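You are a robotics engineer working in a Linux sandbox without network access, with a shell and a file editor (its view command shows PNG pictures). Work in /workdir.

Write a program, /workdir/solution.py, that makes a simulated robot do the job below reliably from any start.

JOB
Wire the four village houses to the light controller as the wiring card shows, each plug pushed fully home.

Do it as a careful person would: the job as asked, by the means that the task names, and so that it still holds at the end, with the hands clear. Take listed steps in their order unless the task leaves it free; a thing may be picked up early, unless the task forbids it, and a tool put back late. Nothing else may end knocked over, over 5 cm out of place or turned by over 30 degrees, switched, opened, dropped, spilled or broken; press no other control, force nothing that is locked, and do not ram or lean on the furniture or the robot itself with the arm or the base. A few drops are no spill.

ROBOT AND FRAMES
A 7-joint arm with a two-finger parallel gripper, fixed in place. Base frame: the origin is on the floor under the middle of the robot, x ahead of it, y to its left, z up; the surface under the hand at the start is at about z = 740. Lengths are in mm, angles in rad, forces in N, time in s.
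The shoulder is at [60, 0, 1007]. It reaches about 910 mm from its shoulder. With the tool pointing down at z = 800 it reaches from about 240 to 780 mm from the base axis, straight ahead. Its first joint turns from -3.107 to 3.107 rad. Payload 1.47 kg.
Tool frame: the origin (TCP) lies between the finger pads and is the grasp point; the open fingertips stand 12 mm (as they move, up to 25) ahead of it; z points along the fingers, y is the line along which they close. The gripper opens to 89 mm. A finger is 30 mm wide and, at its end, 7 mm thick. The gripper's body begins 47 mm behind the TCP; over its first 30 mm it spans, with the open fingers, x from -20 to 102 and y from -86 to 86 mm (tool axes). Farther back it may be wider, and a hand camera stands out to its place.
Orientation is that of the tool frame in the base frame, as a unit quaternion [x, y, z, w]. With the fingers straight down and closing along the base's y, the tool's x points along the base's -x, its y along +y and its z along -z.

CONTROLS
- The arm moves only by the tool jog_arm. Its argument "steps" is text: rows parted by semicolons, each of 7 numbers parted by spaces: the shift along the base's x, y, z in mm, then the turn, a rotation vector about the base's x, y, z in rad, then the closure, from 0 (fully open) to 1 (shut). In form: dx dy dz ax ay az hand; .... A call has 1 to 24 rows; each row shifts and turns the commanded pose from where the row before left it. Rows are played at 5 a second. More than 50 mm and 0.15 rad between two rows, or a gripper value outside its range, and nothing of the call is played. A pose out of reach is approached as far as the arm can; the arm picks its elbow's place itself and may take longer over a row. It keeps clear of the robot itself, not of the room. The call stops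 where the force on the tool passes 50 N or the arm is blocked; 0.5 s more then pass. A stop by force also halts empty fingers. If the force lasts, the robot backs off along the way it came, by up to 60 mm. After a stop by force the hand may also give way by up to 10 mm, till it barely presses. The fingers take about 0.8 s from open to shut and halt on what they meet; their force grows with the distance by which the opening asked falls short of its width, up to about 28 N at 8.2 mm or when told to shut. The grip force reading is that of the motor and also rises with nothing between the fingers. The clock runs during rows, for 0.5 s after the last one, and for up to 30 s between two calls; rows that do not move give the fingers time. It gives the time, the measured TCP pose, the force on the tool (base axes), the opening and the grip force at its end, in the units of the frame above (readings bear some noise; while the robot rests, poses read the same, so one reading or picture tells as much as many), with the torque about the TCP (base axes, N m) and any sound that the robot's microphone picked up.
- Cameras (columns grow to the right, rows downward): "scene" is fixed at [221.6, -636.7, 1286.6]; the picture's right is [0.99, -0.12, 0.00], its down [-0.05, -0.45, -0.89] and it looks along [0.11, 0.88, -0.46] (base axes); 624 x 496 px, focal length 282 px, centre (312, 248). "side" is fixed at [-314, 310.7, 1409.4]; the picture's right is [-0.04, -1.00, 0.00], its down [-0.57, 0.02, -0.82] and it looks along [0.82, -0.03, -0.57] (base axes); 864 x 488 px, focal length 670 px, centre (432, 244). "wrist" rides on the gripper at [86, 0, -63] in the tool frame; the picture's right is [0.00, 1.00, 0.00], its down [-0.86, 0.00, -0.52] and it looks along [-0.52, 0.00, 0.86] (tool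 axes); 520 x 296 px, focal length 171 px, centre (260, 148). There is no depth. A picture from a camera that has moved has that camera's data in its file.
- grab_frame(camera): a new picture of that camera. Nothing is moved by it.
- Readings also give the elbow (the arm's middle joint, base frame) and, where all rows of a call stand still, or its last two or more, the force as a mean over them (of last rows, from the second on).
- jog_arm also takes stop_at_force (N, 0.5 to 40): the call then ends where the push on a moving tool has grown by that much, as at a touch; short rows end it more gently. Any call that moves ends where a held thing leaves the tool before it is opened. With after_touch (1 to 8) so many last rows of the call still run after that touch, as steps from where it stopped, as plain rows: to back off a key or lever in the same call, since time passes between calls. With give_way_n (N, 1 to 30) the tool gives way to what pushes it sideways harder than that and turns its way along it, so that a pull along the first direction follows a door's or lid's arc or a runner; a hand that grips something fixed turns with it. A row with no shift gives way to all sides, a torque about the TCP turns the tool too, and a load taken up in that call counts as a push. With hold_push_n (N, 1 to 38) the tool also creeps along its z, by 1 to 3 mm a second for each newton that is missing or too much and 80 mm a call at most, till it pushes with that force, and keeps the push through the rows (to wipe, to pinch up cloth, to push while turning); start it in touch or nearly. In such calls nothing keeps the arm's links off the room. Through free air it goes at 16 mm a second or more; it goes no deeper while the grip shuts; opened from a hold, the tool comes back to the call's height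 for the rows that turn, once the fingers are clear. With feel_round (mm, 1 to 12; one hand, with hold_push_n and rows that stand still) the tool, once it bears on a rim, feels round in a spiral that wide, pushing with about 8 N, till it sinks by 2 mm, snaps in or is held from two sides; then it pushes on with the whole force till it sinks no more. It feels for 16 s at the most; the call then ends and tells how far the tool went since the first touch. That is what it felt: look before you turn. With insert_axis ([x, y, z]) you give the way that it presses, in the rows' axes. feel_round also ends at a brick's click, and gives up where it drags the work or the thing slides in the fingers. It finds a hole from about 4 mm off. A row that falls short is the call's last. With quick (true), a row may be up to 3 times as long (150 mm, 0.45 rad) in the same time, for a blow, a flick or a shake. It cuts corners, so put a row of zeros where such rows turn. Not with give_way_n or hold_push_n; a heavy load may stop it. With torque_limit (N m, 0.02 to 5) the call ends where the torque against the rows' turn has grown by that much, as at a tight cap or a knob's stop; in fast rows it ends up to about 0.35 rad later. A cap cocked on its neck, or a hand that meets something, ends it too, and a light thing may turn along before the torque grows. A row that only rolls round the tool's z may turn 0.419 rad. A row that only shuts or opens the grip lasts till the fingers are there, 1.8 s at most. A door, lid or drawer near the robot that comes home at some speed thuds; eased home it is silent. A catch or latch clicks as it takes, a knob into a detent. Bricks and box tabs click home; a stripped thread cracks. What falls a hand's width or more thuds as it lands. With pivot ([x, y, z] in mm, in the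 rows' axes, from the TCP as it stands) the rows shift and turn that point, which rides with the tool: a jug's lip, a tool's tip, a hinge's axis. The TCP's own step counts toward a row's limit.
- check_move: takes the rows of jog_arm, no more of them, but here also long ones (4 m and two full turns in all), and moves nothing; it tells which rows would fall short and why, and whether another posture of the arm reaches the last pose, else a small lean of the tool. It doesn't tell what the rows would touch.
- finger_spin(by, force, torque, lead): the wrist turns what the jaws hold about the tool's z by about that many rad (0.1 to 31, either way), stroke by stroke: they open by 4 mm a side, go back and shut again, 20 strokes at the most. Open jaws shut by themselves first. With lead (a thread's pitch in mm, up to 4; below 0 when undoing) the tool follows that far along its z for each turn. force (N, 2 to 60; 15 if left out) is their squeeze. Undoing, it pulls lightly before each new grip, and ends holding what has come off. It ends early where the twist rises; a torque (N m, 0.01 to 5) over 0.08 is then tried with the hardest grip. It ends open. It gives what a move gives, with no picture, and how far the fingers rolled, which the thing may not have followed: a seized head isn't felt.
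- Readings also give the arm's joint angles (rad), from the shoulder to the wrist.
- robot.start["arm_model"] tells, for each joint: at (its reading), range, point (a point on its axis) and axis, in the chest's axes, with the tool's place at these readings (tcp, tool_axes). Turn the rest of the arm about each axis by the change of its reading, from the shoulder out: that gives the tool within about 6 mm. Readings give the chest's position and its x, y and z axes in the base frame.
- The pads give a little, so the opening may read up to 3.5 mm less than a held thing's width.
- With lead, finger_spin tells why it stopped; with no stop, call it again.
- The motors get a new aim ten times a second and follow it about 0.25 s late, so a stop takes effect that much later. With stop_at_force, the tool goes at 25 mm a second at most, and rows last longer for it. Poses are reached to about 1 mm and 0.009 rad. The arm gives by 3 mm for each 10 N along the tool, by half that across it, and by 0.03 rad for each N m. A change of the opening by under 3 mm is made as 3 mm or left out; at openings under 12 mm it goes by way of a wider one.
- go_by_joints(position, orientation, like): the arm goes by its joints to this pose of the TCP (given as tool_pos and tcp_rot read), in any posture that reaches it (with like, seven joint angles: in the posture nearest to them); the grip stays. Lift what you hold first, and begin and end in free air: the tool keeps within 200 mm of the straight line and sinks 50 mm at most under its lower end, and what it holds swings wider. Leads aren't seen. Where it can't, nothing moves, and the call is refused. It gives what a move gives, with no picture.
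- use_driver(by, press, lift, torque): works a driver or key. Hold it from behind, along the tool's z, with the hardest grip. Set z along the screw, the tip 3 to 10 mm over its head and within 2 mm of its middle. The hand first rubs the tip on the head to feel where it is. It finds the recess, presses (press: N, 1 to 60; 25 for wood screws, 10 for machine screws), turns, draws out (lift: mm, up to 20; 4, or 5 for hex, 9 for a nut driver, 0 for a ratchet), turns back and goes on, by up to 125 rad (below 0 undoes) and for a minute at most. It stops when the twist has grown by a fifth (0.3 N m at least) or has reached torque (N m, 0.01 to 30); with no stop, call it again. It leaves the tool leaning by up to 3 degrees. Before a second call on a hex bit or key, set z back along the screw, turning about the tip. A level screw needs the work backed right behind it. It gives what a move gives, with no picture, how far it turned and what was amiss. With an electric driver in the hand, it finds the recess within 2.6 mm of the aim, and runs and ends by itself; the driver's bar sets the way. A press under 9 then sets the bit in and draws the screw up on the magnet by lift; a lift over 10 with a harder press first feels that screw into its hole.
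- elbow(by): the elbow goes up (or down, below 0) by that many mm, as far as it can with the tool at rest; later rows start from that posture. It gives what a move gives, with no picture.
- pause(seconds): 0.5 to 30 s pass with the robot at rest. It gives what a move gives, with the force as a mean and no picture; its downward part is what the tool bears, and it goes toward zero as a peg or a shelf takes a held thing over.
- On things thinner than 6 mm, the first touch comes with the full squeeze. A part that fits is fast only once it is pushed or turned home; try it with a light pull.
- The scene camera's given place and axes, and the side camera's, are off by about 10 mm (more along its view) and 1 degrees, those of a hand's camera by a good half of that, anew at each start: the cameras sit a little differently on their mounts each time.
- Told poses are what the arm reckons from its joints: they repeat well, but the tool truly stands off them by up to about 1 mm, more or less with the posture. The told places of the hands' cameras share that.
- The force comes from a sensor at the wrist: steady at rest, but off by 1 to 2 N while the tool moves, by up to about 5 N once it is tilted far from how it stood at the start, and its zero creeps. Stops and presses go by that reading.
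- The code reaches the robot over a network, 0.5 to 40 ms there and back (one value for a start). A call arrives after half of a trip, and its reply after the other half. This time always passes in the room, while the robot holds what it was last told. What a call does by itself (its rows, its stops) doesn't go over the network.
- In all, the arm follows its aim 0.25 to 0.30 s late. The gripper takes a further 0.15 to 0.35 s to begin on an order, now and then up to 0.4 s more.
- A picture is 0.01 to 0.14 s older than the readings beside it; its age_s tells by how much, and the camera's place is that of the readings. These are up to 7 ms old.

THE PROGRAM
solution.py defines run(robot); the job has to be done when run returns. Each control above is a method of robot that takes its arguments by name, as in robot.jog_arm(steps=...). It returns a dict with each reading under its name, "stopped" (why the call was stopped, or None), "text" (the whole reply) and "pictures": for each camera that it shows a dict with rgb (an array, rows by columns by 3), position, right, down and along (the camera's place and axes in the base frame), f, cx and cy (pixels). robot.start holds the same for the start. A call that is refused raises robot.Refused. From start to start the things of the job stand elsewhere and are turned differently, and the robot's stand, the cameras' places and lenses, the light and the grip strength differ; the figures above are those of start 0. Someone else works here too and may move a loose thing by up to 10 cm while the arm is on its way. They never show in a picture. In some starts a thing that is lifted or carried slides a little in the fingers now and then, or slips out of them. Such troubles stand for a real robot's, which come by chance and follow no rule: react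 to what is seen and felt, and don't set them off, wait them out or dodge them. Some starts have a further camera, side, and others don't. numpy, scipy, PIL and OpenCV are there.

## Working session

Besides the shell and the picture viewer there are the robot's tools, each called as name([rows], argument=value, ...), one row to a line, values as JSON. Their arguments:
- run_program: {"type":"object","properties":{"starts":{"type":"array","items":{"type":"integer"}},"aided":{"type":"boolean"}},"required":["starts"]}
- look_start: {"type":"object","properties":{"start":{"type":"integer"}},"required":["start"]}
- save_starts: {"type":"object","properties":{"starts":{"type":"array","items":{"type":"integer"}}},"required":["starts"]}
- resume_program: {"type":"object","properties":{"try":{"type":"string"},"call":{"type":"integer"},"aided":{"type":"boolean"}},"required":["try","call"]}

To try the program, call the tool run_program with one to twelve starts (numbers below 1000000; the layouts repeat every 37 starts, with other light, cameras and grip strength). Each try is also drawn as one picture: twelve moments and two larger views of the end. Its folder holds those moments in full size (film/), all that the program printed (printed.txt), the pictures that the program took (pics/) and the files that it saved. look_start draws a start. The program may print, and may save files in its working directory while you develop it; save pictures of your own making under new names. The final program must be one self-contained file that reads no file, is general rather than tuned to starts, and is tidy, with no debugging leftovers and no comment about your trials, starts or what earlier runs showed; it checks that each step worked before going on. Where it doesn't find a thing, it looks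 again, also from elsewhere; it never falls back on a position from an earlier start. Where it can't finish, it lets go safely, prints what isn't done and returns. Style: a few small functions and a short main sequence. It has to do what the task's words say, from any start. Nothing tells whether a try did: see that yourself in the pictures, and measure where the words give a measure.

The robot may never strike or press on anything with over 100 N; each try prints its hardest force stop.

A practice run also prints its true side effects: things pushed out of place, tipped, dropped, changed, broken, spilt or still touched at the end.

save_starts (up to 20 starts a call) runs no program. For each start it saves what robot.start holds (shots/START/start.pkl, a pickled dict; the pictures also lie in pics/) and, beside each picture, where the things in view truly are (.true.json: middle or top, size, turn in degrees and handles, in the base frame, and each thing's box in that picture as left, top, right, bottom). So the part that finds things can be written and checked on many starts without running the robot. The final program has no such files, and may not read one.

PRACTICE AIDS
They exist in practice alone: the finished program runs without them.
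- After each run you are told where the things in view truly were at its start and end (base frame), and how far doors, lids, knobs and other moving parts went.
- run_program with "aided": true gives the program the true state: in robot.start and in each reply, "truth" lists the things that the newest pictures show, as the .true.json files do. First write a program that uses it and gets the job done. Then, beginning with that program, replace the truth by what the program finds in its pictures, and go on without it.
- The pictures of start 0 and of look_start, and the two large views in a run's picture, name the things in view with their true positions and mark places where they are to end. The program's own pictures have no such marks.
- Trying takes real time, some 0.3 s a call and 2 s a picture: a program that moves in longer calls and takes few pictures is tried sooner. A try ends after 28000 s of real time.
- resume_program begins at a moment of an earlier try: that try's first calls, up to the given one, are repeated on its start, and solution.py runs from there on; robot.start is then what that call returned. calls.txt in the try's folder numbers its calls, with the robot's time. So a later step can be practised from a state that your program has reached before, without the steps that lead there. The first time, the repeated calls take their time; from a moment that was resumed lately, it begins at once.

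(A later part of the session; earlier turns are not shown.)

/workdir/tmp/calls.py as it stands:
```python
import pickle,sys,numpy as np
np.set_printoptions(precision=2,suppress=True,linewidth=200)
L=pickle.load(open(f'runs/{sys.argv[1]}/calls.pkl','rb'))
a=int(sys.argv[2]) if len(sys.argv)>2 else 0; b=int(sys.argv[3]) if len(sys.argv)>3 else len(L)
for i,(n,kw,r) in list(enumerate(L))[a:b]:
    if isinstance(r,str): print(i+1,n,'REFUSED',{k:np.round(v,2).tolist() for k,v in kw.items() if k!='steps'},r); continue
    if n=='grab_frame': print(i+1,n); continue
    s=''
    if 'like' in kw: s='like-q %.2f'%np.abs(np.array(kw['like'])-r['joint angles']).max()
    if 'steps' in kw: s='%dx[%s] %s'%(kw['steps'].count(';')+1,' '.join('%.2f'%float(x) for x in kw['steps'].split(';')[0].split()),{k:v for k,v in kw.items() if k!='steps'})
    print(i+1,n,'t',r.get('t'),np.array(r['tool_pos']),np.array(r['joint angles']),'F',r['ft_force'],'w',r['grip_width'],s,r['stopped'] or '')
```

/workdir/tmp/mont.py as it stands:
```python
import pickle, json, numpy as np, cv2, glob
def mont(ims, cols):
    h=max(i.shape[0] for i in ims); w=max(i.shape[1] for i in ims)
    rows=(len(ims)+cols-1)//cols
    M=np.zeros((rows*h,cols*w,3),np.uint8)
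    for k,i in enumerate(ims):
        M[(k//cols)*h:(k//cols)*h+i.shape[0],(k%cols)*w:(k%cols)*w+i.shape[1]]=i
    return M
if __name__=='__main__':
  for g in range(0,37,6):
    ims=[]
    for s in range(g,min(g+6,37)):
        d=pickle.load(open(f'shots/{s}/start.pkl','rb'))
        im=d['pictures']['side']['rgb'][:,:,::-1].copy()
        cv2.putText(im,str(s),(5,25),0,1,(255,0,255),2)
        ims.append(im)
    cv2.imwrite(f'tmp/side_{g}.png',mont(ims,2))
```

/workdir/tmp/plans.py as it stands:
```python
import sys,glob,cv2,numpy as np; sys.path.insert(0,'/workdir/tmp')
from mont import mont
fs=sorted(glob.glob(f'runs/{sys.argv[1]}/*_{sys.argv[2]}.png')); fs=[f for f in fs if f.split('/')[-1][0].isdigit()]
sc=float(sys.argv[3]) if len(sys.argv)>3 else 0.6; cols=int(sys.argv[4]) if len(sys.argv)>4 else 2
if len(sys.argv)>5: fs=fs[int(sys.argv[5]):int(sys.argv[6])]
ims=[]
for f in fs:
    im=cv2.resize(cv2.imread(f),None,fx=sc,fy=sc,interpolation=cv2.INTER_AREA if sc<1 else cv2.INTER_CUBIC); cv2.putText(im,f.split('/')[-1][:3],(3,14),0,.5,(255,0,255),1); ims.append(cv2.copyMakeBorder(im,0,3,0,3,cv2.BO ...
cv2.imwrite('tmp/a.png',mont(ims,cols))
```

run_program(starts=[74,77,79,81,82,86,89,90,95,97,99,100], aided=true)

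```text
start 74: the program ran to its end; ended at 706 s after 503 calls; force stops 0; side effects: none; picture: runs/016_start74/film.png
truly, at the start (base frame, mm): white lead middle [332.0, 421.0, 742.0]; white plug middle [427.0, 300.0, 746.0], turned 46.0 degrees; white plug middle [457.0, 333.0, 746.0], turned 46.0 degrees; green lead middle [553.0, 145.0, 742.0]; green plug middle [401.0, 156.0, 746.0], turned 78.0 degrees; green plug middle [410.0, 199.0, 746.0], turned 78.0 degrees; red lead middle [252.0, 569.0, 742.0]; red plug middle [374.0, 475.0, 746.0], turned 49.0 degrees; red plug middle [377.0, 490.0, 746.0], turned 57.0 degrees; blue lead middle [643.0, 189.0, 743.0]; blue plug middle [498.0, 228.0, 746.0], turned 71.0 degrees; blue plug middle [512.0, 270.0, 746.0], turned 71.0 degrees
truly, at the end (base frame, mm): white lead middle [305.0, 453.0, 766.0]; white plug middle [483.0, 403.0, 780.0], turned -45.0 degrees; white plug middle [303.0, 583.0, 780.0], turned 135.0 degrees; green lead middle [371.0, 320.0, 754.0]; green plug middle [384.0, 502.0, 780.0], turned -45.0 degrees; green plug middle [548.0, 338.0, 780.0], turned -46.0 degrees; red lead middle [463.0, 270.0, 762.0]; red plug middle [451.0, 435.0, 781.0], turned -44.0 degrees; red plug middle [615.0, 271.0, 780.0], turned -45.0 degrees; blue lead middle [607.0, 214.0, 760.0]; blue plug middle [516.0, 370.0, 780.0], turned -44.0 degrees; blue plug middle [696.0, 190.0, 780.0], turned -45.0 degrees
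red lead: something lies under the fingers
red lead: something lies under the fingers
red lead: a move was stopped: stopped in row 2: the force on the tool changed by as much as was asked; the commanded pose now lies on the row's line, as far along as the tool got
real s 1158 calls 503

start 77: the program ran to its end; ended at 691 s after 463 calls; force stops 0; side effects: none; picture: runs/016_start77/film.png
truly, at the start (base frame, mm): white lead middle [352.0, 107.0, 742.0]; white plug middle [271.0, -23.0, 746.0], turned -24.0 degrees; white plug middle [311.0, -40.0, 746.0], turned -24.0 degrees; green lead middle [384.0, -478.0, 744.0]; green plug middle [297.0, -356.0, 746.0], turned 13.0 degrees; green plug middle [338.0, -332.0, 746.0], turned 33.0 degrees; red lead middle [441.0, 19.0, 742.0]; red plug middle [370.0, -107.0, 746.0], turned -36.0 degrees; red plug middle [406.0, -133.0, 746.0], turned -36.0 degrees; blue lead middle [423.0, -441.0, 743.0]; blue plug middle [436.0, -289.0, 746.0], turned -12.0 degrees; blue plug middle [479.0, -299.0, 746.0], turned -12.0 degrees; wiring card middle [792.0, -116.0, 917.0], turned -90.0 degrees
truly, at the end (base frame, mm): white lead middle [431.0, -40.0, 755.0]; white plug middle [527.0, -157.0, 780.0], turned 90.0 degrees; white plug middle [527.0, 98.0, 780.0], turned 91.0 degrees; green lead middle [438.0, -153.0, 763.0]; green plug middle [527.0, -17.0, 780.0], turned -90.0 degrees; green plug middle [527.0, -249.0, 780.0], turned -90.0 degrees; red lead middle [409.0, -232.0, 758.0]; red plug middle [526.0, -343.0, 781.0], turned 88.0 degrees; red plug middle [527.0, -111.0, 780.0], turned 90.0 degrees; blue lead middle [396.0, -331.0, 754.0]; blue plug middle [527.0, -203.0, 780.0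], turned -90.0 degrees; blue plug middle [526.0, -458.0, 780.0], turned -92.0 degrees; thin candle middle [405.0, -895.0, 783.0], turned 180.0 degrees; pyramid turntable middle [510.0, -910.0, 830.0], turned 180.0 degrees; thin candle middle [405.0, -957.0, 783.0], turned 180.0 degrees
green lead: the plug has moved or is not free
real s 1095 calls 463

start 79: the program ran to its end; ended at 518 s after 378 calls; force stops 0; side effects: none; picture: runs/016_start79/film.png
truly, at the start (base frame, mm): white lead middle [414.0, 190.0, 742.0]; white plug middle [334.0, 60.0, 746.0], turned -24.0 degrees; white plug middle [374.0, 43.0, 746.0], turned -24.0 degrees; green lead middle [351.0, -286.0, 742.0]; green plug middle [271.0, -155.0, 746.0], turned 23.0 degrees; green plug middle [312.0, -138.0, 746.0], turned 23.0 degrees; red lead middle [309.0, 49.0, 744.0]; red plug middle [368.0, -89.0, 746.0], turned 30.0 degrees; red plug middle [406.0, -67.0, 746.0], turned 30.0 degrees; blue lead middle [503.0, -357.0, 742.0]; blue plug middle [452.0, -224.0, 746.0], turned 28.0 degrees; blue plug middle [491.0, -203.0, 746.0], turned 28.0 degrees
truly, at the end (base frame, mm): white lead middle [391.0, 22.0, 755.0]; white plug middle [527.0, -107.0, 780.0], turned 90.0 degrees; white plug middle [527.0, 148.0, 780.0], turned 91.0 degrees; green lead middle [388.0, -87.0, 757.0]; green plug middle [527.0, 33.0, 780.0], turned -90.0 degrees; green plug middle [526.0, -199.0, 780.0], turned -90.0 degrees; red lead middle [419.0, -177.0, 765.0]; red plug middle [527.0, -293.0, 780.0], turned 89.0 degrees; red plug middle [527.0, -61.0, 780.0], turned 91.0 degrees; blue lead middle [390.0, -275.0, 755.0]; blue plug middle [527.0, -153.0, 780.0],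 turned -90.0 degrees; blue plug middle [527.0, -408.0, 780.0], turned -91.0 degrees; thin candle middle [405.0, -845.0, 783.0], turned 180.0 degrees; pyramid turntable middle [510.0, -860.0, 830.0], turned 180.0 degrees; thin candle middle [405.0, -907.0, 783.0], turned 180.0 degrees
real s 825 calls 378

start 81: the program ran to its end; ended at 590 s after 409 calls; force stops 0; side effects: none; picture: runs/016_start81/film.png
truly, at the start (base frame, mm): white lead middle [111.0, 348.0, 725.0]; white plug middle [247.0, 283.0, 746.0], turned 76.0 degrees; white plug middle [257.0, 326.0, 746.0], turned 77.0 degrees; green lead middle [588.0, 24.0, 742.0]; green plug middle [472.0, 124.0, 746.0], turned 41.0 degrees; green plug middle [505.0, 153.0, 746.0], turned 41.0 degrees; red lead middle [362.0, 469.0, 742.0]; red plug middle [418.0, 338.0, 746.0], turned 13.0 degrees; red plug middle [461.0, 348.0, 746.0], turned 13.0 degrees; blue lead middle [704.0, 128.0, 742.0]; blue plug middle [582.0, 201.0, 746.0], turned 69.0 degrees; blue plug middle [598.0, 242.0, 746.0], turned 69.0 degrees
truly, at the end (base frame, mm): white lead middle [331.0, 364.0, 756.0]; white plug middle [519.0, 367.0, 780.0], turned 135.0 degrees; white plug middle [338.0, 548.0, 780.0], turned 136.0 degrees; green lead middle [427.0, 272.0, 755.0]; green plug middle [420.0, 466.0, 780.0], turned -44.0 degrees; green plug middle [584.0, 302.0, 780.0], turned -45.0 degrees; red lead middle [498.0, 237.0, 758.0]; red plug middle [650.0, 236.0, 780.0], turned 134.0 degrees; red plug middle [486.0, 400.0, 780.0], turned 135.0 degrees; blue lead middle [536.0, 160.0, 757.0]; blue plug middle [551.0, 335.0, 780.0], turned -45.0 degrees; blue plug middle [731.0, 155.0, 780.0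], turned -46.0 degrees
real s 905 calls 409

start 82: the program ran to its end; ended at 711 s after 479 calls; force stops 1, the hardest at 61 N; side effects: none; picture: runs/016_start82/film.png
truly, at the start (base frame, mm): white lead middle [269.0, 381.0, 742.0]; white plug middle [371.0, 268.0, 746.0], turned 50.0 degrees; white plug middle [399.0, 301.0, 746.0], turned 50.0 degrees; green lead middle [503.0, 8.0, 742.0]; green plug middle [383.0, 103.0, 746.0], turned 43.0 degrees; green plug middle [415.0, 133.0, 746.0], turned 43.0 degrees; red lead middle [232.0, 544.0, 742.0]; red plug middle [319.0, 427.0, 746.0], turned 33.0 degrees; red plug middle [356.0, 451.0, 746.0], turned 33.0 degrees; blue lead middle [558.0, 74.0, 742.0]; blue plug middle [448.0, 180.0, 746.0], turned 38.0 degrees; blue plug middle [483.0, 207.0, 746.0], turned 38.0 degrees
truly, at the end (base frame, mm): white lead middle [284.0, 369.0, 760.0]; white plug middle [268.0, 548.0, 780.0], turned 135.0 degrees; white plug middle [448.0, 368.0, 780.0], turned 135.0 degrees; green lead middle [311.0, 333.0, 756.0]; green plug middle [349.0, 466.0, 780.0], turned -45.0 degrees; green plug middle [513.0, 303.0, 780.0], turned -46.0 degrees; red lead middle [401.0, 289.0, 763.0]; red plug middle [579.0, 236.0, 780.0], turned 134.0 degrees; red plug middle [415.0, 399.0, 780.0], turned 136.0 degrees; blue lead middle [474.0, 150.0, 756.0]; blue plug middle [481.0, 335.0, 780.0], turned -45.0 degrees; blue plug middle [660.0, 155.0, 780.0], turned -45.0 degrees
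white lead: a move was stopped: stopped in row 6: the force on the tool changed by as much as was asked; the commanded pose now lies on the row's line, as far along as the tool got
real s 1193 calls 479

start 86: the program ran to its end; ended at 582 s after 425 calls; force stops 0; side effects: none; picture: runs/016_start86/film.png
truly, at the start (base frame, mm): white lead middle [88.0, 426.0, 742.0]; white plug middle [193.0, 315.0, 746.0], turned 52.0 degrees; white plug middle [220.0, 350.0, 746.0], turned 52.0 degrees; green lead middle [439.0, 58.0, 741.0]; green plug middle [386.0, 201.0, 746.0], turned 12.0 degrees; green plug middle [429.0, 210.0, 746.0], turned 12.0 degrees; red lead middle [226.0, 550.0, 742.0]; red plug middle [313.0, 424.0, 746.0], turned 43.0 degrees; red plug middle [345.0, 454.0, 746.0], turned 43.0 degrees; blue lead middle [635.0, 195.0, 742.0]; blue plug middle [502.0, 241.0, 746.0], turned 81.0 degrees; blue plug middle [508.0, 285.0, 746.0], turned 81.0 degrees
truly, at the end (base frame, mm): white lead middle [261.0, 433.0, 756.0]; white plug middle [448.0, 438.0, 780.0], turned 135.0 degrees; white plug middle [268.0, 618.0, 780.0], turned 136.0 degrees; green lead middle [355.0, 367.0, 759.0]; green plug middle [349.0, 537.0, 780.0], turned -44.0 degrees; green plug middle [513.0, 373.0, 780.0], turned -45.0 degrees; red lead middle [449.0, 299.0, 758.0]; red plug middle [579.0, 307.0, 780.0], turned 135.0 degrees; red plug middle [415.0, 470.0, 780.0], turned 136.0 degrees; blue lead middle [463.0, 247.0, 753.0]; blue plug middle [481.0, 406.0, 780.0], turned -45.0 degrees; blue plug middle [661.0, 225.0, 780.0], turned -45.0 degrees
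blue lead: the plug has moved or is not free
real s 916 calls 425

start 89: the program ran to its end; ended at 513 s after 367 calls; force stops 0; side effects: none; picture: runs/016_start89/film.png
truly, at the start (base frame, mm): white lead middle [246.0, 247.0, 740.0]; white plug middle [391.0, 201.0, 746.0], turned 81.0 degrees; white plug middle [398.0, 245.0, 746.0], turned 81.0 degrees; green lead middle [559.0, -39.0, 742.0]; green plug middle [467.0, 84.0, 746.0], turned 29.0 degrees; green plug middle [506.0, 105.0, 746.0], turned 28.0 degrees; red lead middle [423.0, 391.0, 742.0]; red plug middle [525.0, 277.0, 746.0], turned 50.0 degrees; red plug middle [553.0, 311.0, 746.0], turned 50.0 degrees; blue lead middle [617.0, 84.0, 742.0]; blue plug middle [573.0, 230.0, 746.0], turned 8.0 degrees; blue plug middle [617.0, 237.0, 746.0], turned 8.0 degrees
truly, at the end (base frame, mm): white lead middle [367.0, 327.0, 755.0]; white plug middle [554.0, 332.0, 780.0], turned 135.0 degrees; white plug middle [374.0, 512.0, 779.0], turned 136.0 degrees; green lead middle [467.0, 232.0, 758.0]; green plug middle [455.0, 431.0, 780.0], turned -45.0 degrees; green plug middle [619.0, 267.0, 780.0], turned -45.0 degrees; red lead middle [553.0, 189.0, 758.0]; red plug middle [686.0, 201.0, 780.0], turned 135.0 degrees; red plug middle [522.0, 365.0, 780.0], turned -43.0 degrees; blue lead middle [617.0, 125.0, 754.0]; blue plug middle [587.0, 300.0, 780.0], turned -45.0 degrees; blue plug middle [767.0, 120.0, 780.0], turned -45.0 degrees
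real s 812 calls 367

start 90: the program ran to its end; ended at 761 s after 534 calls; force stops 0; side effects: none; picture: runs/016_start90/film.png
truly, at the start (base frame, mm): white lead middle [237.0, 320.0, 740.0]; white plug middle [375.0, 256.0, 746.0], turned 73.0 degrees; white plug middle [388.0, 298.0, 746.0], turned 73.0 degrees; green lead middle [485.0, 60.0, 734.0]; green plug middle [408.0, 191.0, 746.0], turned 19.0 degrees; green plug middle [449.0, 206.0, 746.0], turned 19.0 degrees; red lead middle [372.0, 494.0, 742.0]; red plug middle [436.0, 354.0, 746.0], turned 33.0 degrees; red plug middle [473.0, 378.0, 746.0], turned 33.0 degrees; blue lead middle [778.0, 152.0, 742.0]; blue plug middle [658.0, 221.0, 746.0], turned 74.0 degrees; blue plug middle [670.0, 263.0, 746.0], turned 74.0 degrees
truly, at the end (base frame, mm): white lead middle [366.0, 402.0, 754.0]; white plug middle [554.0, 403.0, 780.0], turned 135.0 degrees; white plug middle [374.0, 583.0, 780.0], turned 135.0 degrees; green lead middle [581.0, 187.0, 756.0]; green plug middle [619.0, 337.0, 780.0], turned -39.0 degrees; green plug middle [465.0, 273.0, 746.0], turned 61.0 degrees; red lead middle [514.0, 281.0, 758.0]; red plug middle [686.0, 271.0, 780.0], turned 135.0 degrees; red plug middle [521.0, 435.0, 780.0], turned 135.0 degrees; blue lead middle [575.0, 192.0, 755.0]; blue plug middle [586.0, 370.0, 780.0], turned -44.0 degrees; blue plug middle [767.0, 190.0, 780.0], turned -45.0 degrees
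green lead: the plug has moved or is not free
green lead: the plug has moved or is not free
green lead: a move was stopped: stopped in row 1: the force on the tool changed by as much as was asked; the commanded pose now lies on the row's line, as far along as the tool got
green lead: a move was stopped: stopped in row 1: the force on the tool changed by as much as was asked; the commanded pose now lies on the row's line, as far along as the tool got
green lead: something lies under the fingers
green lead: a move was stopped: stopped in row 1: the force on the tool changed by as much as was asked; the commanded pose now lies on the row's line, as far along as the tool got
green lead: the plug has moved or is not free
green lead: the plug has moved or is not free
green lead: the plug has moved or is not free
real s 1091 calls 534

start 95: the program ran to its end; ended at 496 s after 357 calls; force stops 0; side effects: none; picture: runs/016_start95/film.png
truly, at the start (base frame, mm): white lead middle [302.0, 444.0, 742.0]; white plug middle [306.0, 292.0, 746.0], turned 10.0 degrees; white plug middle [350.0, 299.0, 746.0], turned 10.0 degrees; green lead middle [578.0, -9.0, 741.0]; green plug middle [502.0, 124.0, 746.0], turned 21.0 degrees; green plug middle [543.0, 140.0, 746.0], turned 21.0 degrees; red lead middle [345.0, 538.0, 743.0]; red plug middle [372.0, 393.0, 746.0], turned 11.0 degrees; red plug middle [415.0, 402.0, 746.0], turned 11.0 degrees; blue lead middle [629.0, 229.0, 742.0]; blue plug middle [500.0, 294.0, 746.0], turned 70.0 degrees; blue plug middle [515.0, 335.0, 746.0], turned 70.0 degrees
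truly, at the end (base frame, mm): white lead middle [367.0, 400.0, 772.0]; white plug middle [554.0, 403.0, 780.0], turned -45.0 degrees; white plug middle [374.0, 583.0, 780.0], turned 135.0 degrees; green lead middle [449.0, 313.0, 757.0]; green plug middle [455.0, 502.0, 780.0], turned -46.0 degrees; green plug middle [619.0, 338.0, 779.0], turned -46.0 degrees; red lead middle [515.0, 280.0, 760.0]; red plug middle [685.0, 272.0, 780.0], turned 134.0 degrees; red plug middle [521.0, 435.0, 779.0], turned 135.0 degrees; blue lead middle [629.0, 213.0, 773.0]; blue plug middle [587.0, 370.0, 780.0], turned 134.0 degrees; blue plug middle [767.0, 190.0, 780.0], turned -46.0 degrees
real s 774 calls 357

start 97: the program ran to its end; ended at 812 s after 563 calls; force stops 0; side effects: none; picture: runs/016_start97/film.png
truly, at the start (base frame, mm): white lead middle [296.0, 332.0, 742.0]; white plug middle [366.0, 196.0, 746.0], turned 35.0 degrees; white plug middle [402.0, 221.0, 746.0], turned 35.0 degrees; green lead middle [511.0, -14.0, 744.0]; green plug middle [378.0, 56.0, 746.0], turned 49.0 degrees; green plug middle [404.0, 99.0, 746.0], turned 48.0 degrees; red lead middle [371.0, 406.0, 742.0]; red plug middle [458.0, 301.0, 746.0], turned 20.0 degrees; red plug middle [500.0, 316.0, 746.0], turned 21.0 degrees; blue lead middle [536.0, 24.0, 744.0]; blue plug middle [464.0, 159.0, 746.0], turned 23.0 degrees; blue plug middle [502.0, 171.0, 746.0], turned 18.0 degrees
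truly, at the end (base frame, mm): white lead middle [338.0, 311.0, 757.0]; white plug middle [483.0, 332.0, 779.0], turned 137.0 degrees; white plug middle [303.0, 512.0, 780.0], turned 137.0 degrees; green lead middle [410.0, 231.0, 757.0]; green plug middle [385.0, 431.0, 780.0], turned -44.0 degrees; green plug middle [549.0, 267.0, 780.0], turned -45.0 degrees; red lead middle [468.0, 184.0, 773.0]; red plug middle [615.0, 200.0, 780.0], turned 135.0 degrees; red plug middle [451.0, 365.0, 780.0], turned 135.0 degrees; blue lead middle [489.0, 155.0, 755.0]; blue plug middle [515.0, 300.0, 779.0], turned -47.0 degrees; blue plug middle [696.0, 120.0, 780.0], turned -47.0 degrees
red lead: the plug did not go into its socket
red lead: something lies under the fingers
real s 1485 calls 563

start 99: the program ran to its end; ended at 883 s after 581 calls; force stops 0; side effects: none; picture: runs/016_start99/film.png
truly, at the start (base frame, mm): white lead middle [107.0, 298.0, 732.0]; white plug middle [214.0, 212.0, 746.0], turned 73.0 degrees; white plug middle [266.0, 254.0, 750.0], turned 71.0 degrees; green lead middle [499.0, -55.0, 742.0]; green plug middle [411.0, 70.0, 746.0], turned 27.0 degrees; green plug middle [451.0, 90.0, 746.0], turned 27.0 degrees; red lead middle [204.0, 280.0, 743.0]; red plug middle [348.0, 229.0, 746.0], turned 76.0 degrees; red plug middle [357.0, 271.0, 746.0], turned 79.0 degrees; blue lead middle [700.0, 41.0, 742.0]; blue plug middle [603.0, 158.0, 746.0], turned 31.0 degrees; blue plug middle [640.0, 181.0, 746.0], turned 32.0 degrees
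truly, at the end (base frame, mm): white lead middle [141.0, 353.0, 703.0]; white plug middle [79.0, 293.0, 489.0], turned 21.0 degrees; white plug middle [303.0, 512.0, 780.0], turned -46.0 degrees; green lead middle [396.0, 256.0, 767.0]; green plug middle [548.0, 267.0, 780.0], turned -45.0 degrees; green plug middle [384.0, 431.0, 780.0], turned -45.0 degrees; red lead middle [439.0, 246.0, 758.0]; red plug middle [615.0, 201.0, 780.0], turned 135.0 degrees; red plug middle [451.0, 365.0, 780.0], turned 135.0 degrees; blue lead middle [490.0, 145.0, 760.0]; blue plug middle [516.0, 300.0, 780.0], turned -45.0 degrees; blue plug middle [696.0, 120.0, 780.0], turned -46.0 degrees
white lead: a move was stopped: stopped in row 2: the force on the tool changed by as much as was asked; the commanded pose now lies on the row's line, as far along as the tool got
real s 1442 calls 581

start 100: the program ran to its end; ended at 809 s after 586 calls; force stops 0; side effects: none; picture: runs/016_start100/film.png
truly, at the start (base frame, mm): white lead middle [341.0, 352.0, 743.0]; white plug middle [425.0, 223.0, 746.0], turned 43.0 degrees; white plug middle [457.0, 254.0, 746.0], turned 44.0 degrees; green lead middle [702.0, 63.0, 744.0]; green plug middle [547.0, 77.0, 747.0], turned 83.0 degrees; green plug middle [562.0, 120.0, 747.0], turned 77.0 degrees; red lead middle [369.0, 423.0, 743.0]; red plug middle [504.0, 355.0, 746.0], turned 60.0 degrees; red plug middle [516.0, 386.0, 746.0], turned 73.0 degrees; blue lead middle [608.0, 115.0, 742.0]; blue plug middle [532.0, 247.0, 746.0], turned 22.0 degrees; blue plug middle [573.0, 264.0, 746.0], turned 22.0 degrees
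truly, at the end (base frame, mm): white lead middle [392.0, 491.0, 758.0]; white plug middle [553.0, 403.0, 780.0], turned 132.0 degrees; white plug middle [374.0, 583.0, 780.0], turned 136.0 degrees; green lead middle [444.0, 317.0, 755.0]; green plug middle [455.0, 502.0, 780.0], turned -46.0 degrees; green plug middle [619.0, 337.0, 779.0], turned -46.0 degrees; red lead middle [568.0, 241.0, 758.0]; red plug middle [686.0, 271.0, 780.0], turned 136.0 degrees; red plug middle [522.0, 435.0, 780.0], turned 136.0 degrees; blue lead middle [593.0, 182.0, 753.0]; blue plug middle [587.0, 370.0, 780.0], turned -45.0 degrees; blue plug middle [767.0, 190.0, 780.0], turned -45.0 degrees
white lead: a move was stopped: stopped in row 1: the force on the tool changed by as much as was asked; the commanded pose now lies on the row's line, as far along as the tool got
green lead: the plug has moved or is not free
green lead: the plug has moved or is not free
white lead: a move was stopped: stopped in row 1: the force on the tool changed by as much as was asked; the commanded pose now lies on the row's line, as far along as the tool got
real s 1342 calls 586
```

```bash
cd /workdir; grep -v -e "  push" -e "^inhand" -e "^gripped" -e "^turn" runs/016_start90/log.txt | cut -c1-200 | tail -48; python3 tmp/plans.py 016_start90 plan 0.6 2
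```

```text
STUCK green the plug has moved or is not free [  62.6 -236.   104.8] [ 0.1  0.2 -0.1] 21.60 329.10
plan 019_plan b(179,-69,-152|0.89) b(157,-30,-152|0.74) g(23,-267,158|0.91) 339.00
GO green [  23.  -266.9    6.4] 69.00
close 020_close g(24,-266,157|0.88)
outcome home 0 0
plan 022_plan b(179,-68,-153|0.90) b(157,-30,-152|0.73) g(16,-180,-148|0.77) g(63,-6,-82|0.57) 386.40
PULL green [  16.2 -180.4    6.4] [ 105.  -168.     1.8] 80.00 [ 180. -165.]
cable 2.70 [ 106.  -171.2   26.9] [-0.1  0.1 -0.2]
STUCK green a move was stopped: stopped in row 1: the force on the tool changed by as much as was asked; the commanded pose now lies on the row's line, as far along as the tool got [ 128.2 -164.2   80
plan 023_plan b(180,-68,-152|0.90) b(158,-30,-152|0.74) g(10,-173,-153|0.82) 417.20
PULL green [   9.8 -172.9    6.4] [ 127.  -166.     1.8] 108.00 [ 220. -165.]
cable 2.70 [ 127.7 -168.7   27. ] [0.4 0.4 0. ]
STUCK green a move was stopped: stopped in row 1: the force on the tool changed by as much as was asked; the commanded pose now lies on the row's line, as far along as the tool got [ 138.8 -162.6   78
plan 024_plan b(179,-69,-152|0.90) b(157,-30,-152|0.71) g(8,-172,-154|0.80) 449.50
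PULL blue [178.8 -69.1   6.4] [222.  -49.    0.2] 22.00 [ 300. -135.]
cable 2.70 [219.4 -49.6  27. ] [ 0.4  0.3 -0.2]
plan 025_plan b(251,-159,-133|0.94) b(159,-30,-157|0.72) g(10,-172,-153|0.89) g(66,-7,-80|0.55) 490.70
GO blue [ 251.3 -159.2    6.4] 23.00
close 026_close b(250,-159,-133|0.91)
outcome home 0 0
plan 028_plan b(156,-31,146|0.75) g(8,-172,-154|0.80) 546.10
PULL blue [155.9 -30.6   6.4] [207. -78.   2.] 48.00 [ 240. -150.]
cable 3.20 [208.  -80.8  26.9] [0.4 0.4 0.1]
plan 029_plan b(201,-86,139|0.92) b(13,-6,-99|0.55) g(7,-171,-154|0.74) 580.40
GO blue [200.8 -86.2   6.4] 278.00
close 030_close b(201,-85,139|0.92)
outcome home 0 0
plan 032_plan g(5,-170,-154|0.79) g(66,-5,-97|0.56) 629.60
PULL green [   4.9 -169.6    6.4] [  85.  -137.     0.2] 58.00 [ 200. -135.]
STUCK green something lies under the fingers [  81.8 -137.5   30.3] [ 0.1 -0.1  1.3] 21.90 643.50
plan 033_plan b(12,-5,93|0.57) r(-65,-6,-82|0.56) g(7,-170,-153|0.87) g(127,-132,170|0.58) 655.10
PULL green [   6.7 -169.6    6.4] [ 152.  -163.     2.2] 130.00 [ 260. -150.]
cable 2.70 [ 153.5 -165.1   26.8] [0.4 0.4 0.1]
STUCK green a move was stopped: stopped in row 1: the force on the tool changed by as much as was asked; the commanded pose now lies on the row's line, as far along as the tool got [ 167.  -158.    79
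plan 034_plan r(-66,-4,88|0.56) g(5,-168,-165|0.82) g(153,-143,-41|0.57) 691.60
GO green [   5.5 -168.4    6.4] -163.00
close 035_close g(5,-169,-163|0.81)
STUCK green the plug has moved or is not free [  15.2 -165.5  105.2] [0.2 0.2 0.1] 22.40 697.30
plan 036_plan b(274,-5,88|0.56) g(5,-169,-165|0.81) g(153,-143,-41|0.61) 707.60
GO green [   4.8 -169.     6.4] -163.00
close 037_close g(4,-169,-164|0.79)
STUCK green the plug has moved or is not free [  15.2 -166.4  105.4] [ 0.2  0.4 -0.1] 21.60 714.10
plan 038_plan g(5,-169,-163|0.79) g(153,-142,-40|0.58) 725.40
GO green [   5.2 -168.8    6.4] -163.00
close 039_close g(5,-168,-164|0.82)
STUCK green the plug has moved or is not free [  15.1 -165.7  105. ] [0.2 0.5 0. ] 22.40 731.80
plan 040_plan []
home {-69.0: 'red', 163.0: 'red', -23.0: 'white', -278.0: 'white', 69.0: 'green', 23.0: 'blue', 278.0: 'blue'}
```

View /workdir/tmp/a.png

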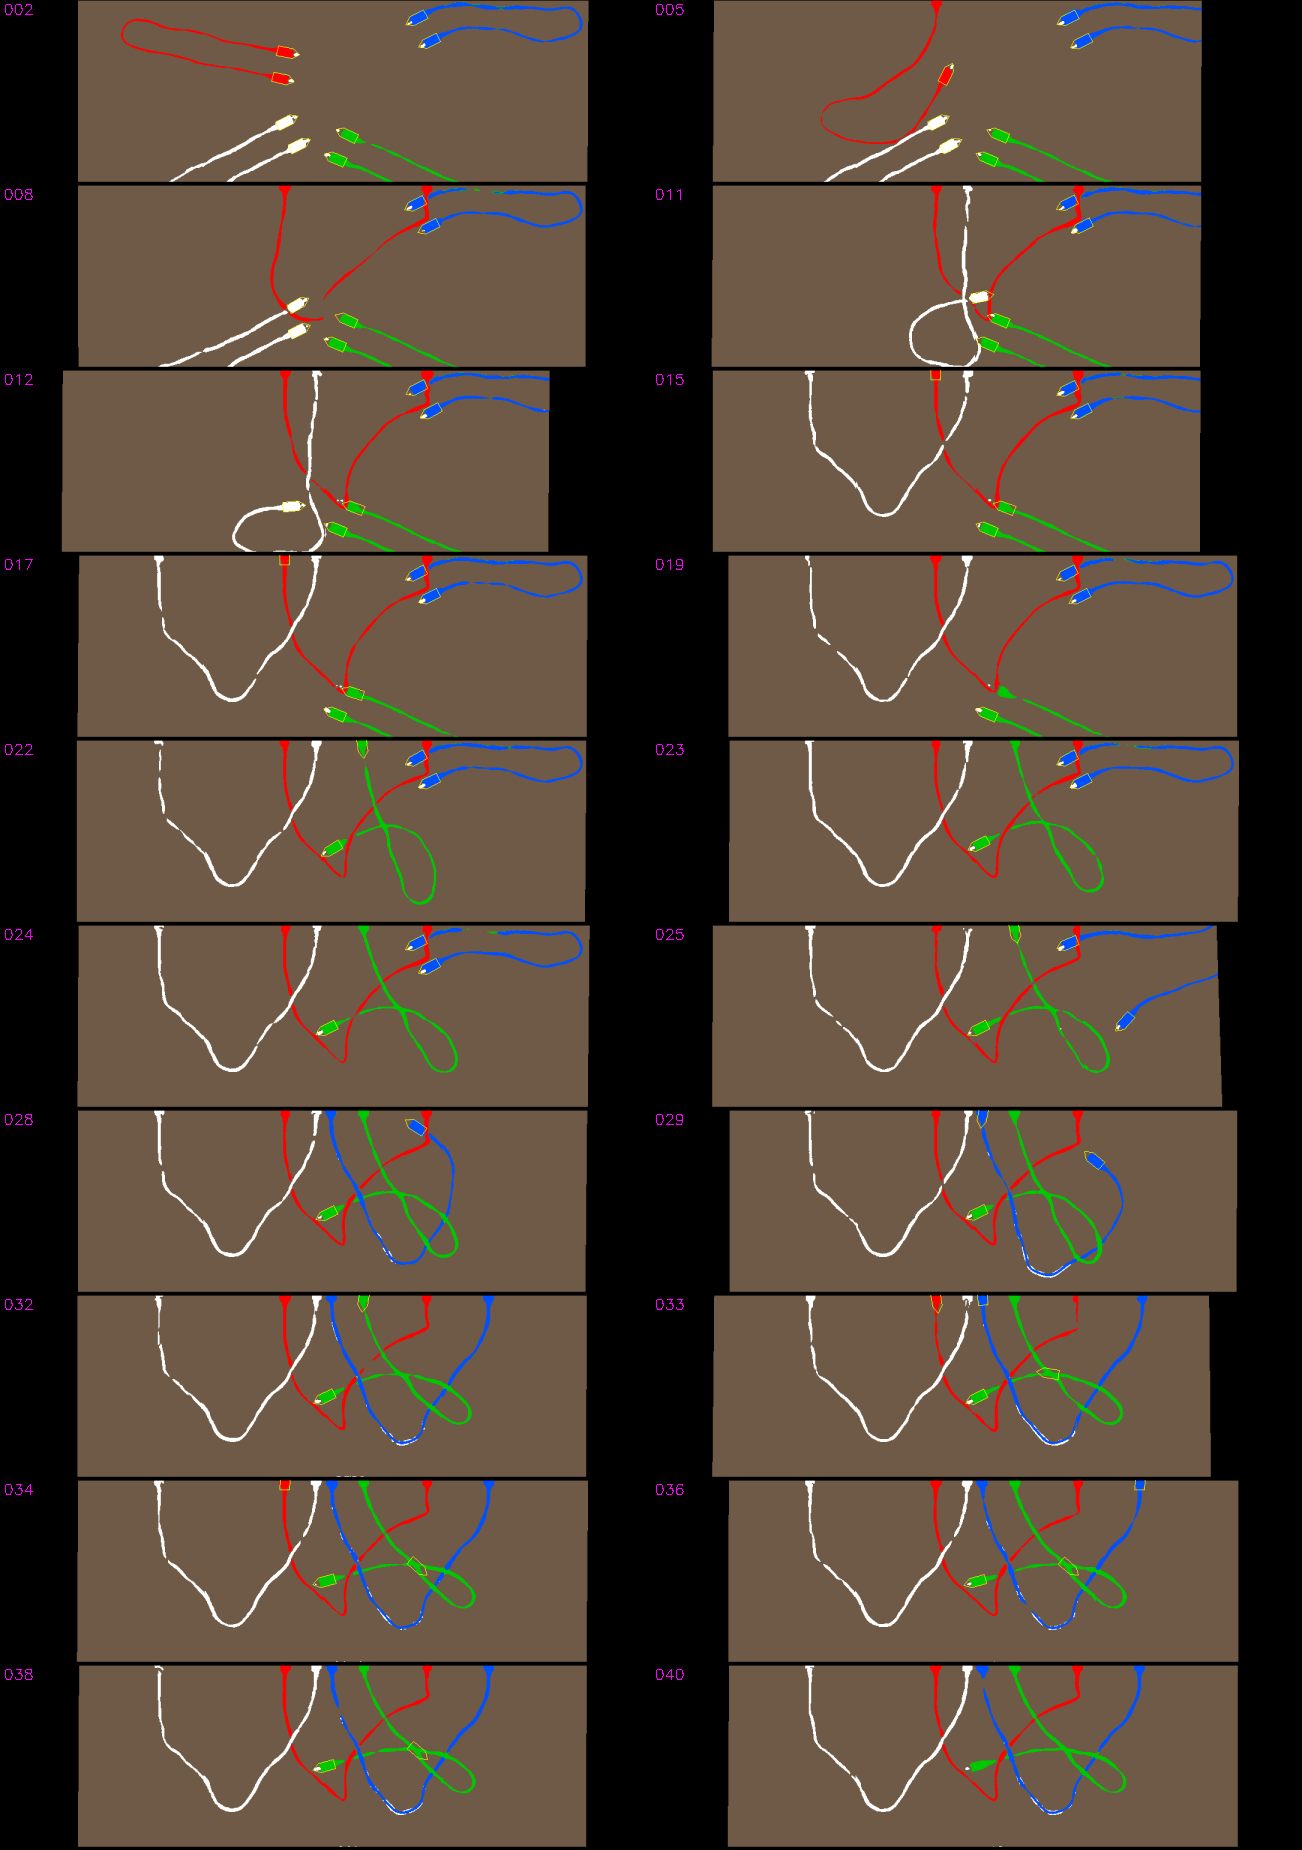

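```bash
cd /workdir && grep -v -e "  push" -e "^inhand" -e "^gripped" -e "^close" -e "^outcome home 0 0" runs/016_start99/log.txt | cut -c1-170 | tail -62; python3 tmp/plans.py 016_start99 plan 0.45 3
```

```text
card 001_card [('red', 'white', 2), ('white', 'green', 4), ('yellow', 'red', 1), ('blue', 'blue', 3)]
plan 002_plan b(185,-52,164|0.91) b(196,-11,168|0.85) r(-71,-146,34|0.87) r(-48,-183,29|0.89) w(-129,-289,25|0.84) w(-122,-223,19|0.83) g(125,-208,163|0.93) g(112,-250,16
GO blue [185.  -51.5   6.4] 23.00
turn by -1.32
plan 005_plan b(189,-21,94|0.88) r(-70,-145,34|0.88) r(-47,-182,30|0.86) w(-129,-289,25|0.85) w(-121,-223,20|0.83) g(125,-208,162|0.92) g(111,-251,164|0.82) 104.90
GO blue [189.3 -21.3   6.4] 278.00
turn by -0.11
plan 008_plan r(-71,-145,34|0.85) r(-47,-182,31|0.89) w(-130,-289,26|0.86) w(-122,-223,19|0.89) g(126,-208,162|0.93) g(122,-229,152|0.78) 161.40
GO red [ -70.5 -145.1    6.4] -69.00
turn by 1.00
plan 011_plan b(274,-5,90|0.58) r(-46,-183,36|0.88) w(-123,-219,23|0.85) w(-127,-288,26|0.85) g(126,-209,163|0.90) g(124,-230,151|0.77) 214.90
GO red [ -45.8 -183.1    6.4] 163.00
turn by -5.33
plan 014_plan b(12,-4,93|0.55) w(-61,-226,22|0.87) w(-114,-291,37|0.71) g(125,-208,162|0.92) g(123,-230,152|0.74) 268.10
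GO white [ -61.3 -226.     6.4] -278.00
turn by 1.19
plan 017_plan b(274,-5,90|0.56) g(126,-208,162|0.90) g(124,-230,151|0.76) 329.50
PULL white [-261.  -299.     6.4] [-262.  -259.     1.6] 36.00 [-260. -195.]
cable 2.70 [-261.9 -262.2   27. ] [ 0.2  0.6 -0.1]
plan 018_plan b(13,-5,92|0.56) g(126,-208,162|0.90) g(124,-230,152|0.79) 363.60
PULL white [-273.  -303.     6.4] [-274.  -276.     1.6] 22.00 [-280. -210.]
cable 2.70 [-274.1 -278.7   26.8] [0.4 0.6 0. ]
plan 019_plan b(13,-7,92|0.55) g(126,-208,162|0.91) g(124,-230,151|0.78) 396.70
PULL white [-278.  -303.     6.4] [-280.  -253.     1.6] 46.00 [-280. -180.]
cable 2.70 [-279.8 -255.9   26.8] [ 0.4  0.4 -0.5]
plan 020_plan b(11,-4,94|0.56) g(126,-209,163|0.92) g(123,-229,150|0.76) 431.90
PULL white [-283.  -303.     6.4] [-284.  -243.     1.6] 56.00 [-280. -180.]
cable 2.70 [-283.3 -246.2   26.9] [ 0.6  0.2 -0.4]
plan 021_plan b(12,-5,93|0.56) b(273,-5,90|0.57) r(-66,-6,90|0.58) g(126,-208,163|0.91) g(124,-230,151|0.77) 467.70
PULL green [ 124.  -230.     6.4] [ 185.  -264.     2.6] 40.00 [ 320. -210.]
cable 2.70 [ 187.1 -265.1   26.9] [0.4 0.4 0.2]
plan 022_plan r(171,-5,91|0.55) g(253,-162,138|0.89) g(156,-212,152|0.87) 506.80
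GO green [ 253.4 -161.7    6.4] 69.00
turn by -0.83
plan 025_plan g(180,-149,98|0.93) 561.10
GO green [ 180.  -148.9    6.4] -163.00
turn by -0.15
plan 028_plan b(13,-6,91|0.57) b(276,-6,86|0.56) 625.30
PULL white [-289.  -299.     6.4] [-285.  -258.     1.6] 38.00 [-280. -195.]
cable 2.70 [-285.4 -260.5   26.9] [ 0.5  1.1 -0.4]
plan 029_plan b(13,-5,91|0.56) 666.70
PULL white [-284.  -300.     6.4] [-280.  -247.     1.6] 50.00 [-280. -180.]
cable 2.30 [-280.4 -249.5   26.7] [ 0.4  0.4 -0.1]
plan 030_plan b(274,-5,89|0.56) r(-66,-7,-82|0.56) 699.50
PULL white [-286.  -302.     6.4] [-282.  -277.     1.6] 22.00 [-280. -210.]
cable 2.70 [-282.3 -280.1   27. ] [ 0.6  0.7 -0.3]
plan 031_plan b(12,-6,90|0.56) 734.00
PULL white [-282.  -299.     6.4] [-281.  -249.     1.6] 46.00 [-280. -180.]
cable 2.70 [-281.7 -252.1   27.1] [0.4 0.6 0.3]
plan 032_plan r(-65,-5,85|0.60) 773.50
PULL white [-285.  -301.     6.4] [-284.  -255.     1.4] 42.00 [-280. -180.]
cable 2.70 [-284.8 -258.8   26.9] [0.5 0.4 0. ]
plan 033_plan b(12,-6,91|0.56) 807.20
PULL white [-280.   -59.     6.4] [-279.   -86.     1.6] 22.00 [-280. -135.]
cable 2.30 [-279.   -88.7   26.8] [0.2 0.4 0.2]
STUCK white a move was stopped: stopped in row 2: the force on the tool changed by as much as was asked; the commanded pose now lies on the row's line, as far along as th
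plan 034_plan b(12,-7,90|0.58) b(273,-4,90|0.56) 837.20
PULL white [-291.  -303.     6.4] [-285.  -269.     1.6] 32.00 [-280. -195.]
cable 2.70 [-284.9 -272.1   26.9] [ 0.   0.6 -0.1]
plan 035_plan []
home {23.0: 'blue', 278.0: 'blue', -69.0: 'red', 163.0: 'red', -278.0: 'white', 69.0: 'green', -163.0: 'green'}
```

View /workdir/tmp/a.png

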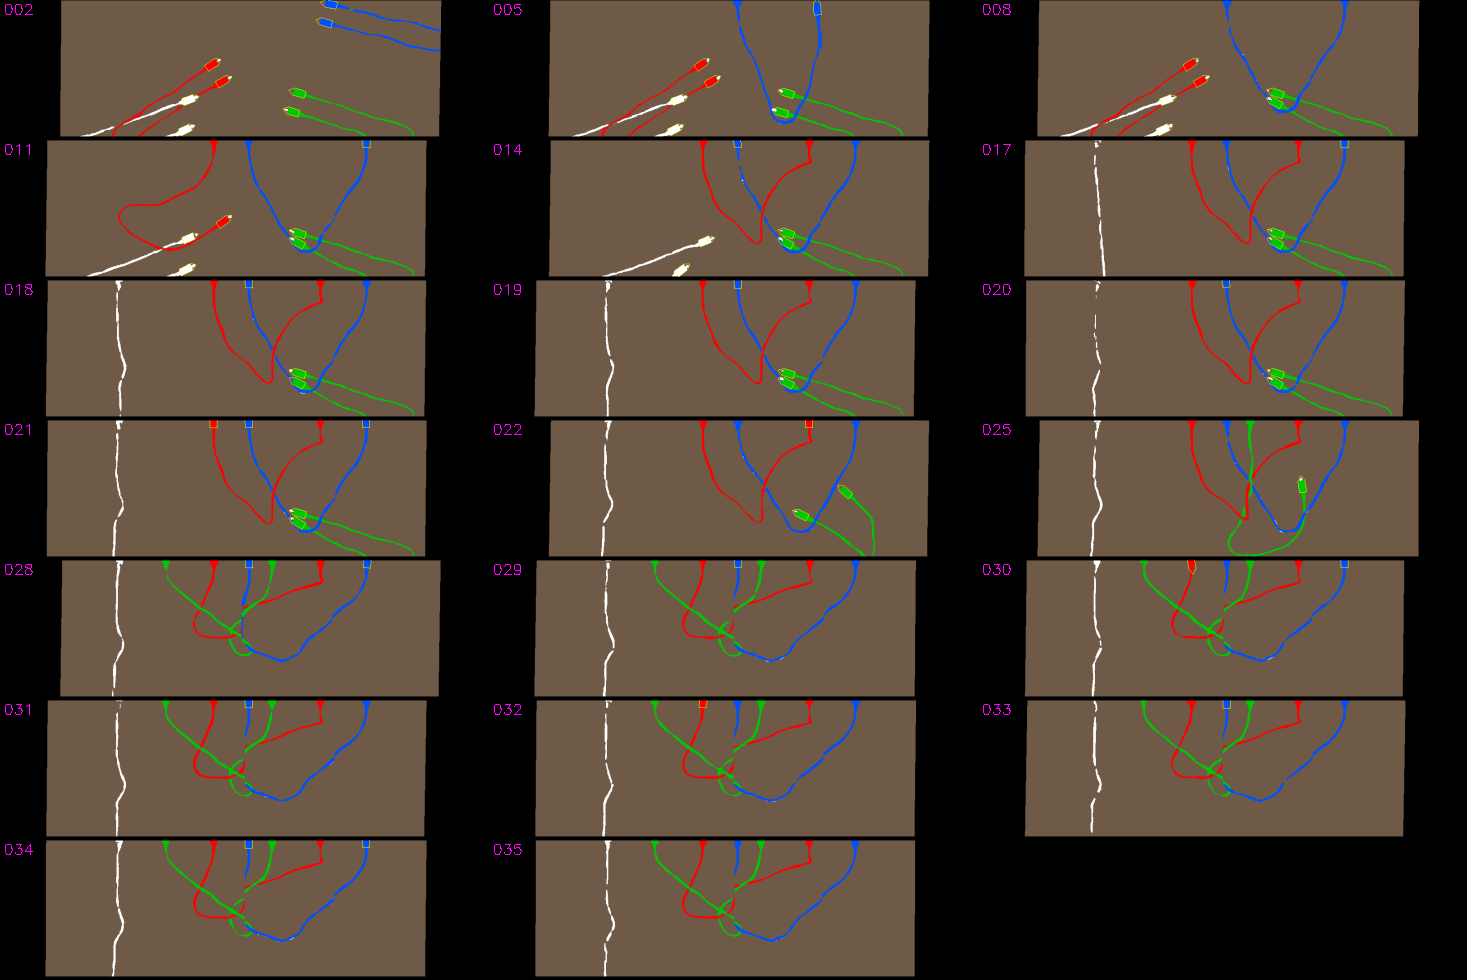

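```bash
cd /workdir && python3 tmp/calls.py 016_start82 | grep -n -i -B3 -A2 "passed\|50 N\|blocked" | cut -c1-330; grep -v -e "  push" -e "^inhand" -e "^gripped" -e "^close" -e "^outcome home 0 0" runs/016_start82/log.txt | cut -c1-150 | head -14; echo; awk '/outcome/{if($2!="home"||$3!=0||$4!=0)printf "%s",buf $0 "\n"; buf=""; next} /^GO/{buf=""} {buf=buf $0 "\n"}' runs/016_start97/log.txt | cut -c1-120 | head -70
```

```text
127-127 jog_arm t 203.5 [281.1 361.4 774.2] [ 0.9   0.2   0.14  2.46 -0.33  0.45 -1.79] F [3.0, 0.0, 1.4] w 21.7 3x[0.00 0.00 0.00 0.00 0.00 0.00 0.75] {} 
128-128 jog_arm t 204.5 [279.2 361.1 844.4] [ 0.87  0.01  0.19  2.44 -0.18  0.65 -1.91] F [0.2, -0.2, 0.2] w 22.0 2x[0.00 0.00 35.60 -0.00 0.00 -0.00 0.75] {} 
129-129 jog_arm t 205.2 [278.9 360.4 844.4] [ 0.87  0.01  0.19  2.44 -0.18  0.65 -1.91] F [0.2, -0.1, 0.2] w 22.0 1x[-0.74 -0.74 0.00 0.00 0.00 0.00 0.75] {} 
130:130 jog_arm t 207.6 [277.7 384.2 874.2] [ 0.85  0.01  0.19  2.32  0.05  0.78 -1.76] F [10.9, 1.3, -6.0] w 63.3 7x[-11.50 8.70 12.70 0.00 0.06 -0.11 0.00] {} stopped in row 5: the force on the tool passed its limit at 61 N (the readings are from after the stop); the commanded pose is now the measured one
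131-131 grab_frame
132-132 jog_arm t 209.0 [277.4 375.9 872.3] [ 0.85  0.01  0.18  2.33  0.04  0.8  -1.75] F [24.5, 5.7, -13.8] w 84.7 1x[-9.44 -9.42 0.00 -0.04 0.01 0.00 0.00] {} 
card 001_card [('red', 'white', 2), ('white', 'green', 4), ('yellow', 'red', 1), ('blue', 'blue', 3)]
plan 002_plan b(115,-102,172|0.94) b(109,-146,173|0.88) r(-148,-19,-10|0.89) r(-157,-62,-10|0.88) w(-10,-95,5|0.89) w(-8,-139,5|0.84) g(118,-246,180|0
GO red [-157.2  -62.4    6.4] 163.00
turn by -4.52
plan 005_plan b(115,-102,172|0.92) b(109,-146,173|0.91) r(-143,-22,96|0.80) w(-10,-95,5|0.83) w(-7,-138,5|0.80) g(118,-246,179|0.92) g(120,-202,178|0.
GO red [-143.   -22.     6.4] -69.00
turn by -0.12
plan 008_plan b(116,-102,172|0.94) b(110,-146,173|0.90) w(-10,-95,6|0.88) w(-7,-139,6|0.61) g(119,-247,179|0.92) g(120,-203,179|0.87) 167.90
GO white [ -9.6 -95.2   6.4] -278.00
turn by 1.48
STUCK white a move was stopped: stopped in row 6: the force on the tool changed by as much as was asked; the commanded pose now lies on the row's line
plan 010_plan b(110,-144,173|0.91) b(116,-100,172|0.91) w(-118,-129,42|0.86) w(-70,-136,-2|0.78) g(119,-245,179|0.92) g(120,-201,178|0.88) 215.40
GO blue [ 110.3 -144.2    6.4] 23.00
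turn by -1.45

GO red [ 197.8 -213.5    6.4] 163.00
close 024_close r(196,-215,-143|0.75)
gripped 14.10 [0.2 0.5 0. ] [0.6 0.3 0. ] 28.20
turn by -2.22
inhand 025_inhand 14.10 [0.89, 0.475, -0.632, 2.035, 0.541, 0.672, 2.272]
  push -22.54 [0.1 0.1 0. ] 
  push -19.39 [-0.1 -0.   0. ] 
  push -17.72 [-0.3 -4.1  1.5] 
  push -16.68 [-0.3 -7.6  2.1] 
  push -16.69 [ -2.7 -12.7   3.7] 
  push -16.54 [ -2.3 -17.    3.9] 
outcome missed 0 0
  push -22.15 [ 0.  -0.4  0. ] 
  push -19.80 [ 0.  -0.1  0. ] 
  push -18.30 [-0.7 -2.8 -0.5] 
  push -16.98 [-1.  -6.4  0.3] 
  push -16.71 [ -1.4 -11.    2. ] 
  push -16.64 [ -3.2 -16.7   3.6] 
  push -16.58 [ -2.8 -21.2   3.8] 
  push -15.83 [ -1.8 -24.1   2.9] 
  push -15.69 [ -3.8 -31.    5.1] 
  push -15.57 [ -1.9 -33.3   4.1] 
  push -13.26 [ -1.9 -33.7   2. ] 
  push -11.20 [ -1.  -34.1  -0.4] 
outcome stiff 0 3
```

```bash
cd /workdir && for r in runs/016_*; do echo $r $(grep -c "^PULL" $r/log.txt) pulls; grep "^outcome" $r/log.txt | grep -v "home 0 0" | tr '\n' ';'; done; echo; python3 - <<'E'
import glob,re,numpy as np
for f in sorted(glob.glob('runs/016_*/log.txt')):
    out=[];pk=0;d=None
    for l in open(f):
        if l.startswith('  push'):
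            v=[float(x) for x in re.findall(r'-?\d+\.?\d*',l)]
            if 'SNAP' in l: snap=pk
            pk=max(pk,-v[2]); d=v[0]
        if l.startswith('outcome'):
            if 'home' in l: out.append('%.0f/%.1f'%(snap,d))
            pk=0
    print(f[5:16],' '.join(out))
E
```

```text
runs/016_start100 8 pulls
outcome missed 0 0;outcome missed 0 3;outcome home 0 -3;runs/016_start74 4 pulls
runs/016_start77 3 pulls
runs/016_start79 0 pulls
runs/016_start81 2 pulls
runs/016_start82 4 pulls
runs/016_start86 2 pulls
runs/016_start89 0 pulls
runs/016_start90 7 pulls
runs/016_start95 0 pulls
runs/016_start97 7 pulls
outcome missed 0 0;outcome stiff 0 3;runs/016_start99 12 pulls

016_start10 16/-12.8 20/-13.6 9/-13.0 15/-12.8 8/-12.2 19/-9.0 22/-12.9 16/-12.4
016_start74 12/-11.0 14/-10.5 10/-11.6 19/-12.1 18/-11.7 15/-12.3 14/-13.4 17/-13.4
016_start77 19/-11.1 8/-12.0 12/-14.0 18/-13.7 14/-12.3 21/-11.1 14/-12.3 12/-12.2
016_start79 13/-12.4 17/-12.8 13/-12.2 8/-12.3 18/-12.8 14/-11.3 14/-12.3 16/-11.4
016_start81 20/-12.6 13/-12.3 16/-13.7 13/-12.1 16/-13.4 8/-14.3 13/-12.0 15/-12.2
016_start82 10/-13.3 12/-13.2 13/-11.9 21/-12.4 19/-12.3 22/-11.1 11/-11.7 12/-11.7
016_start86 18/-12.1 21/-13.2 19/-12.2 17/-11.9 12/-9.9 18/-11.4 18/-11.9 10/-13.2
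016_start89 21/-12.7 16/-10.7 11/-12.1 10/-12.1 13/-10.3 13/-11.6 14/-12.6 9/-11.4
016_start90 13/-14.0 9/-13.4 20/-11.6 12/-11.3 12/-13.7 16/-13.5 19/-13.2
016_start95 17/-10.5 12/-10.5 10/-15.8 29/-8.1 15/-12.5 8/-13.8 16/-13.0 10/-11.4
016_start97 14/-11.1 18/-12.3 18/-13.2 14/-11.6 19/-12.3 10/-13.6 29/-10.7 15/-14.7
016_start99 14/-13.7 16/-12.7 9/-12.7 11/-14.6 16/-10.9 10/-13.8 12/-13.0
```

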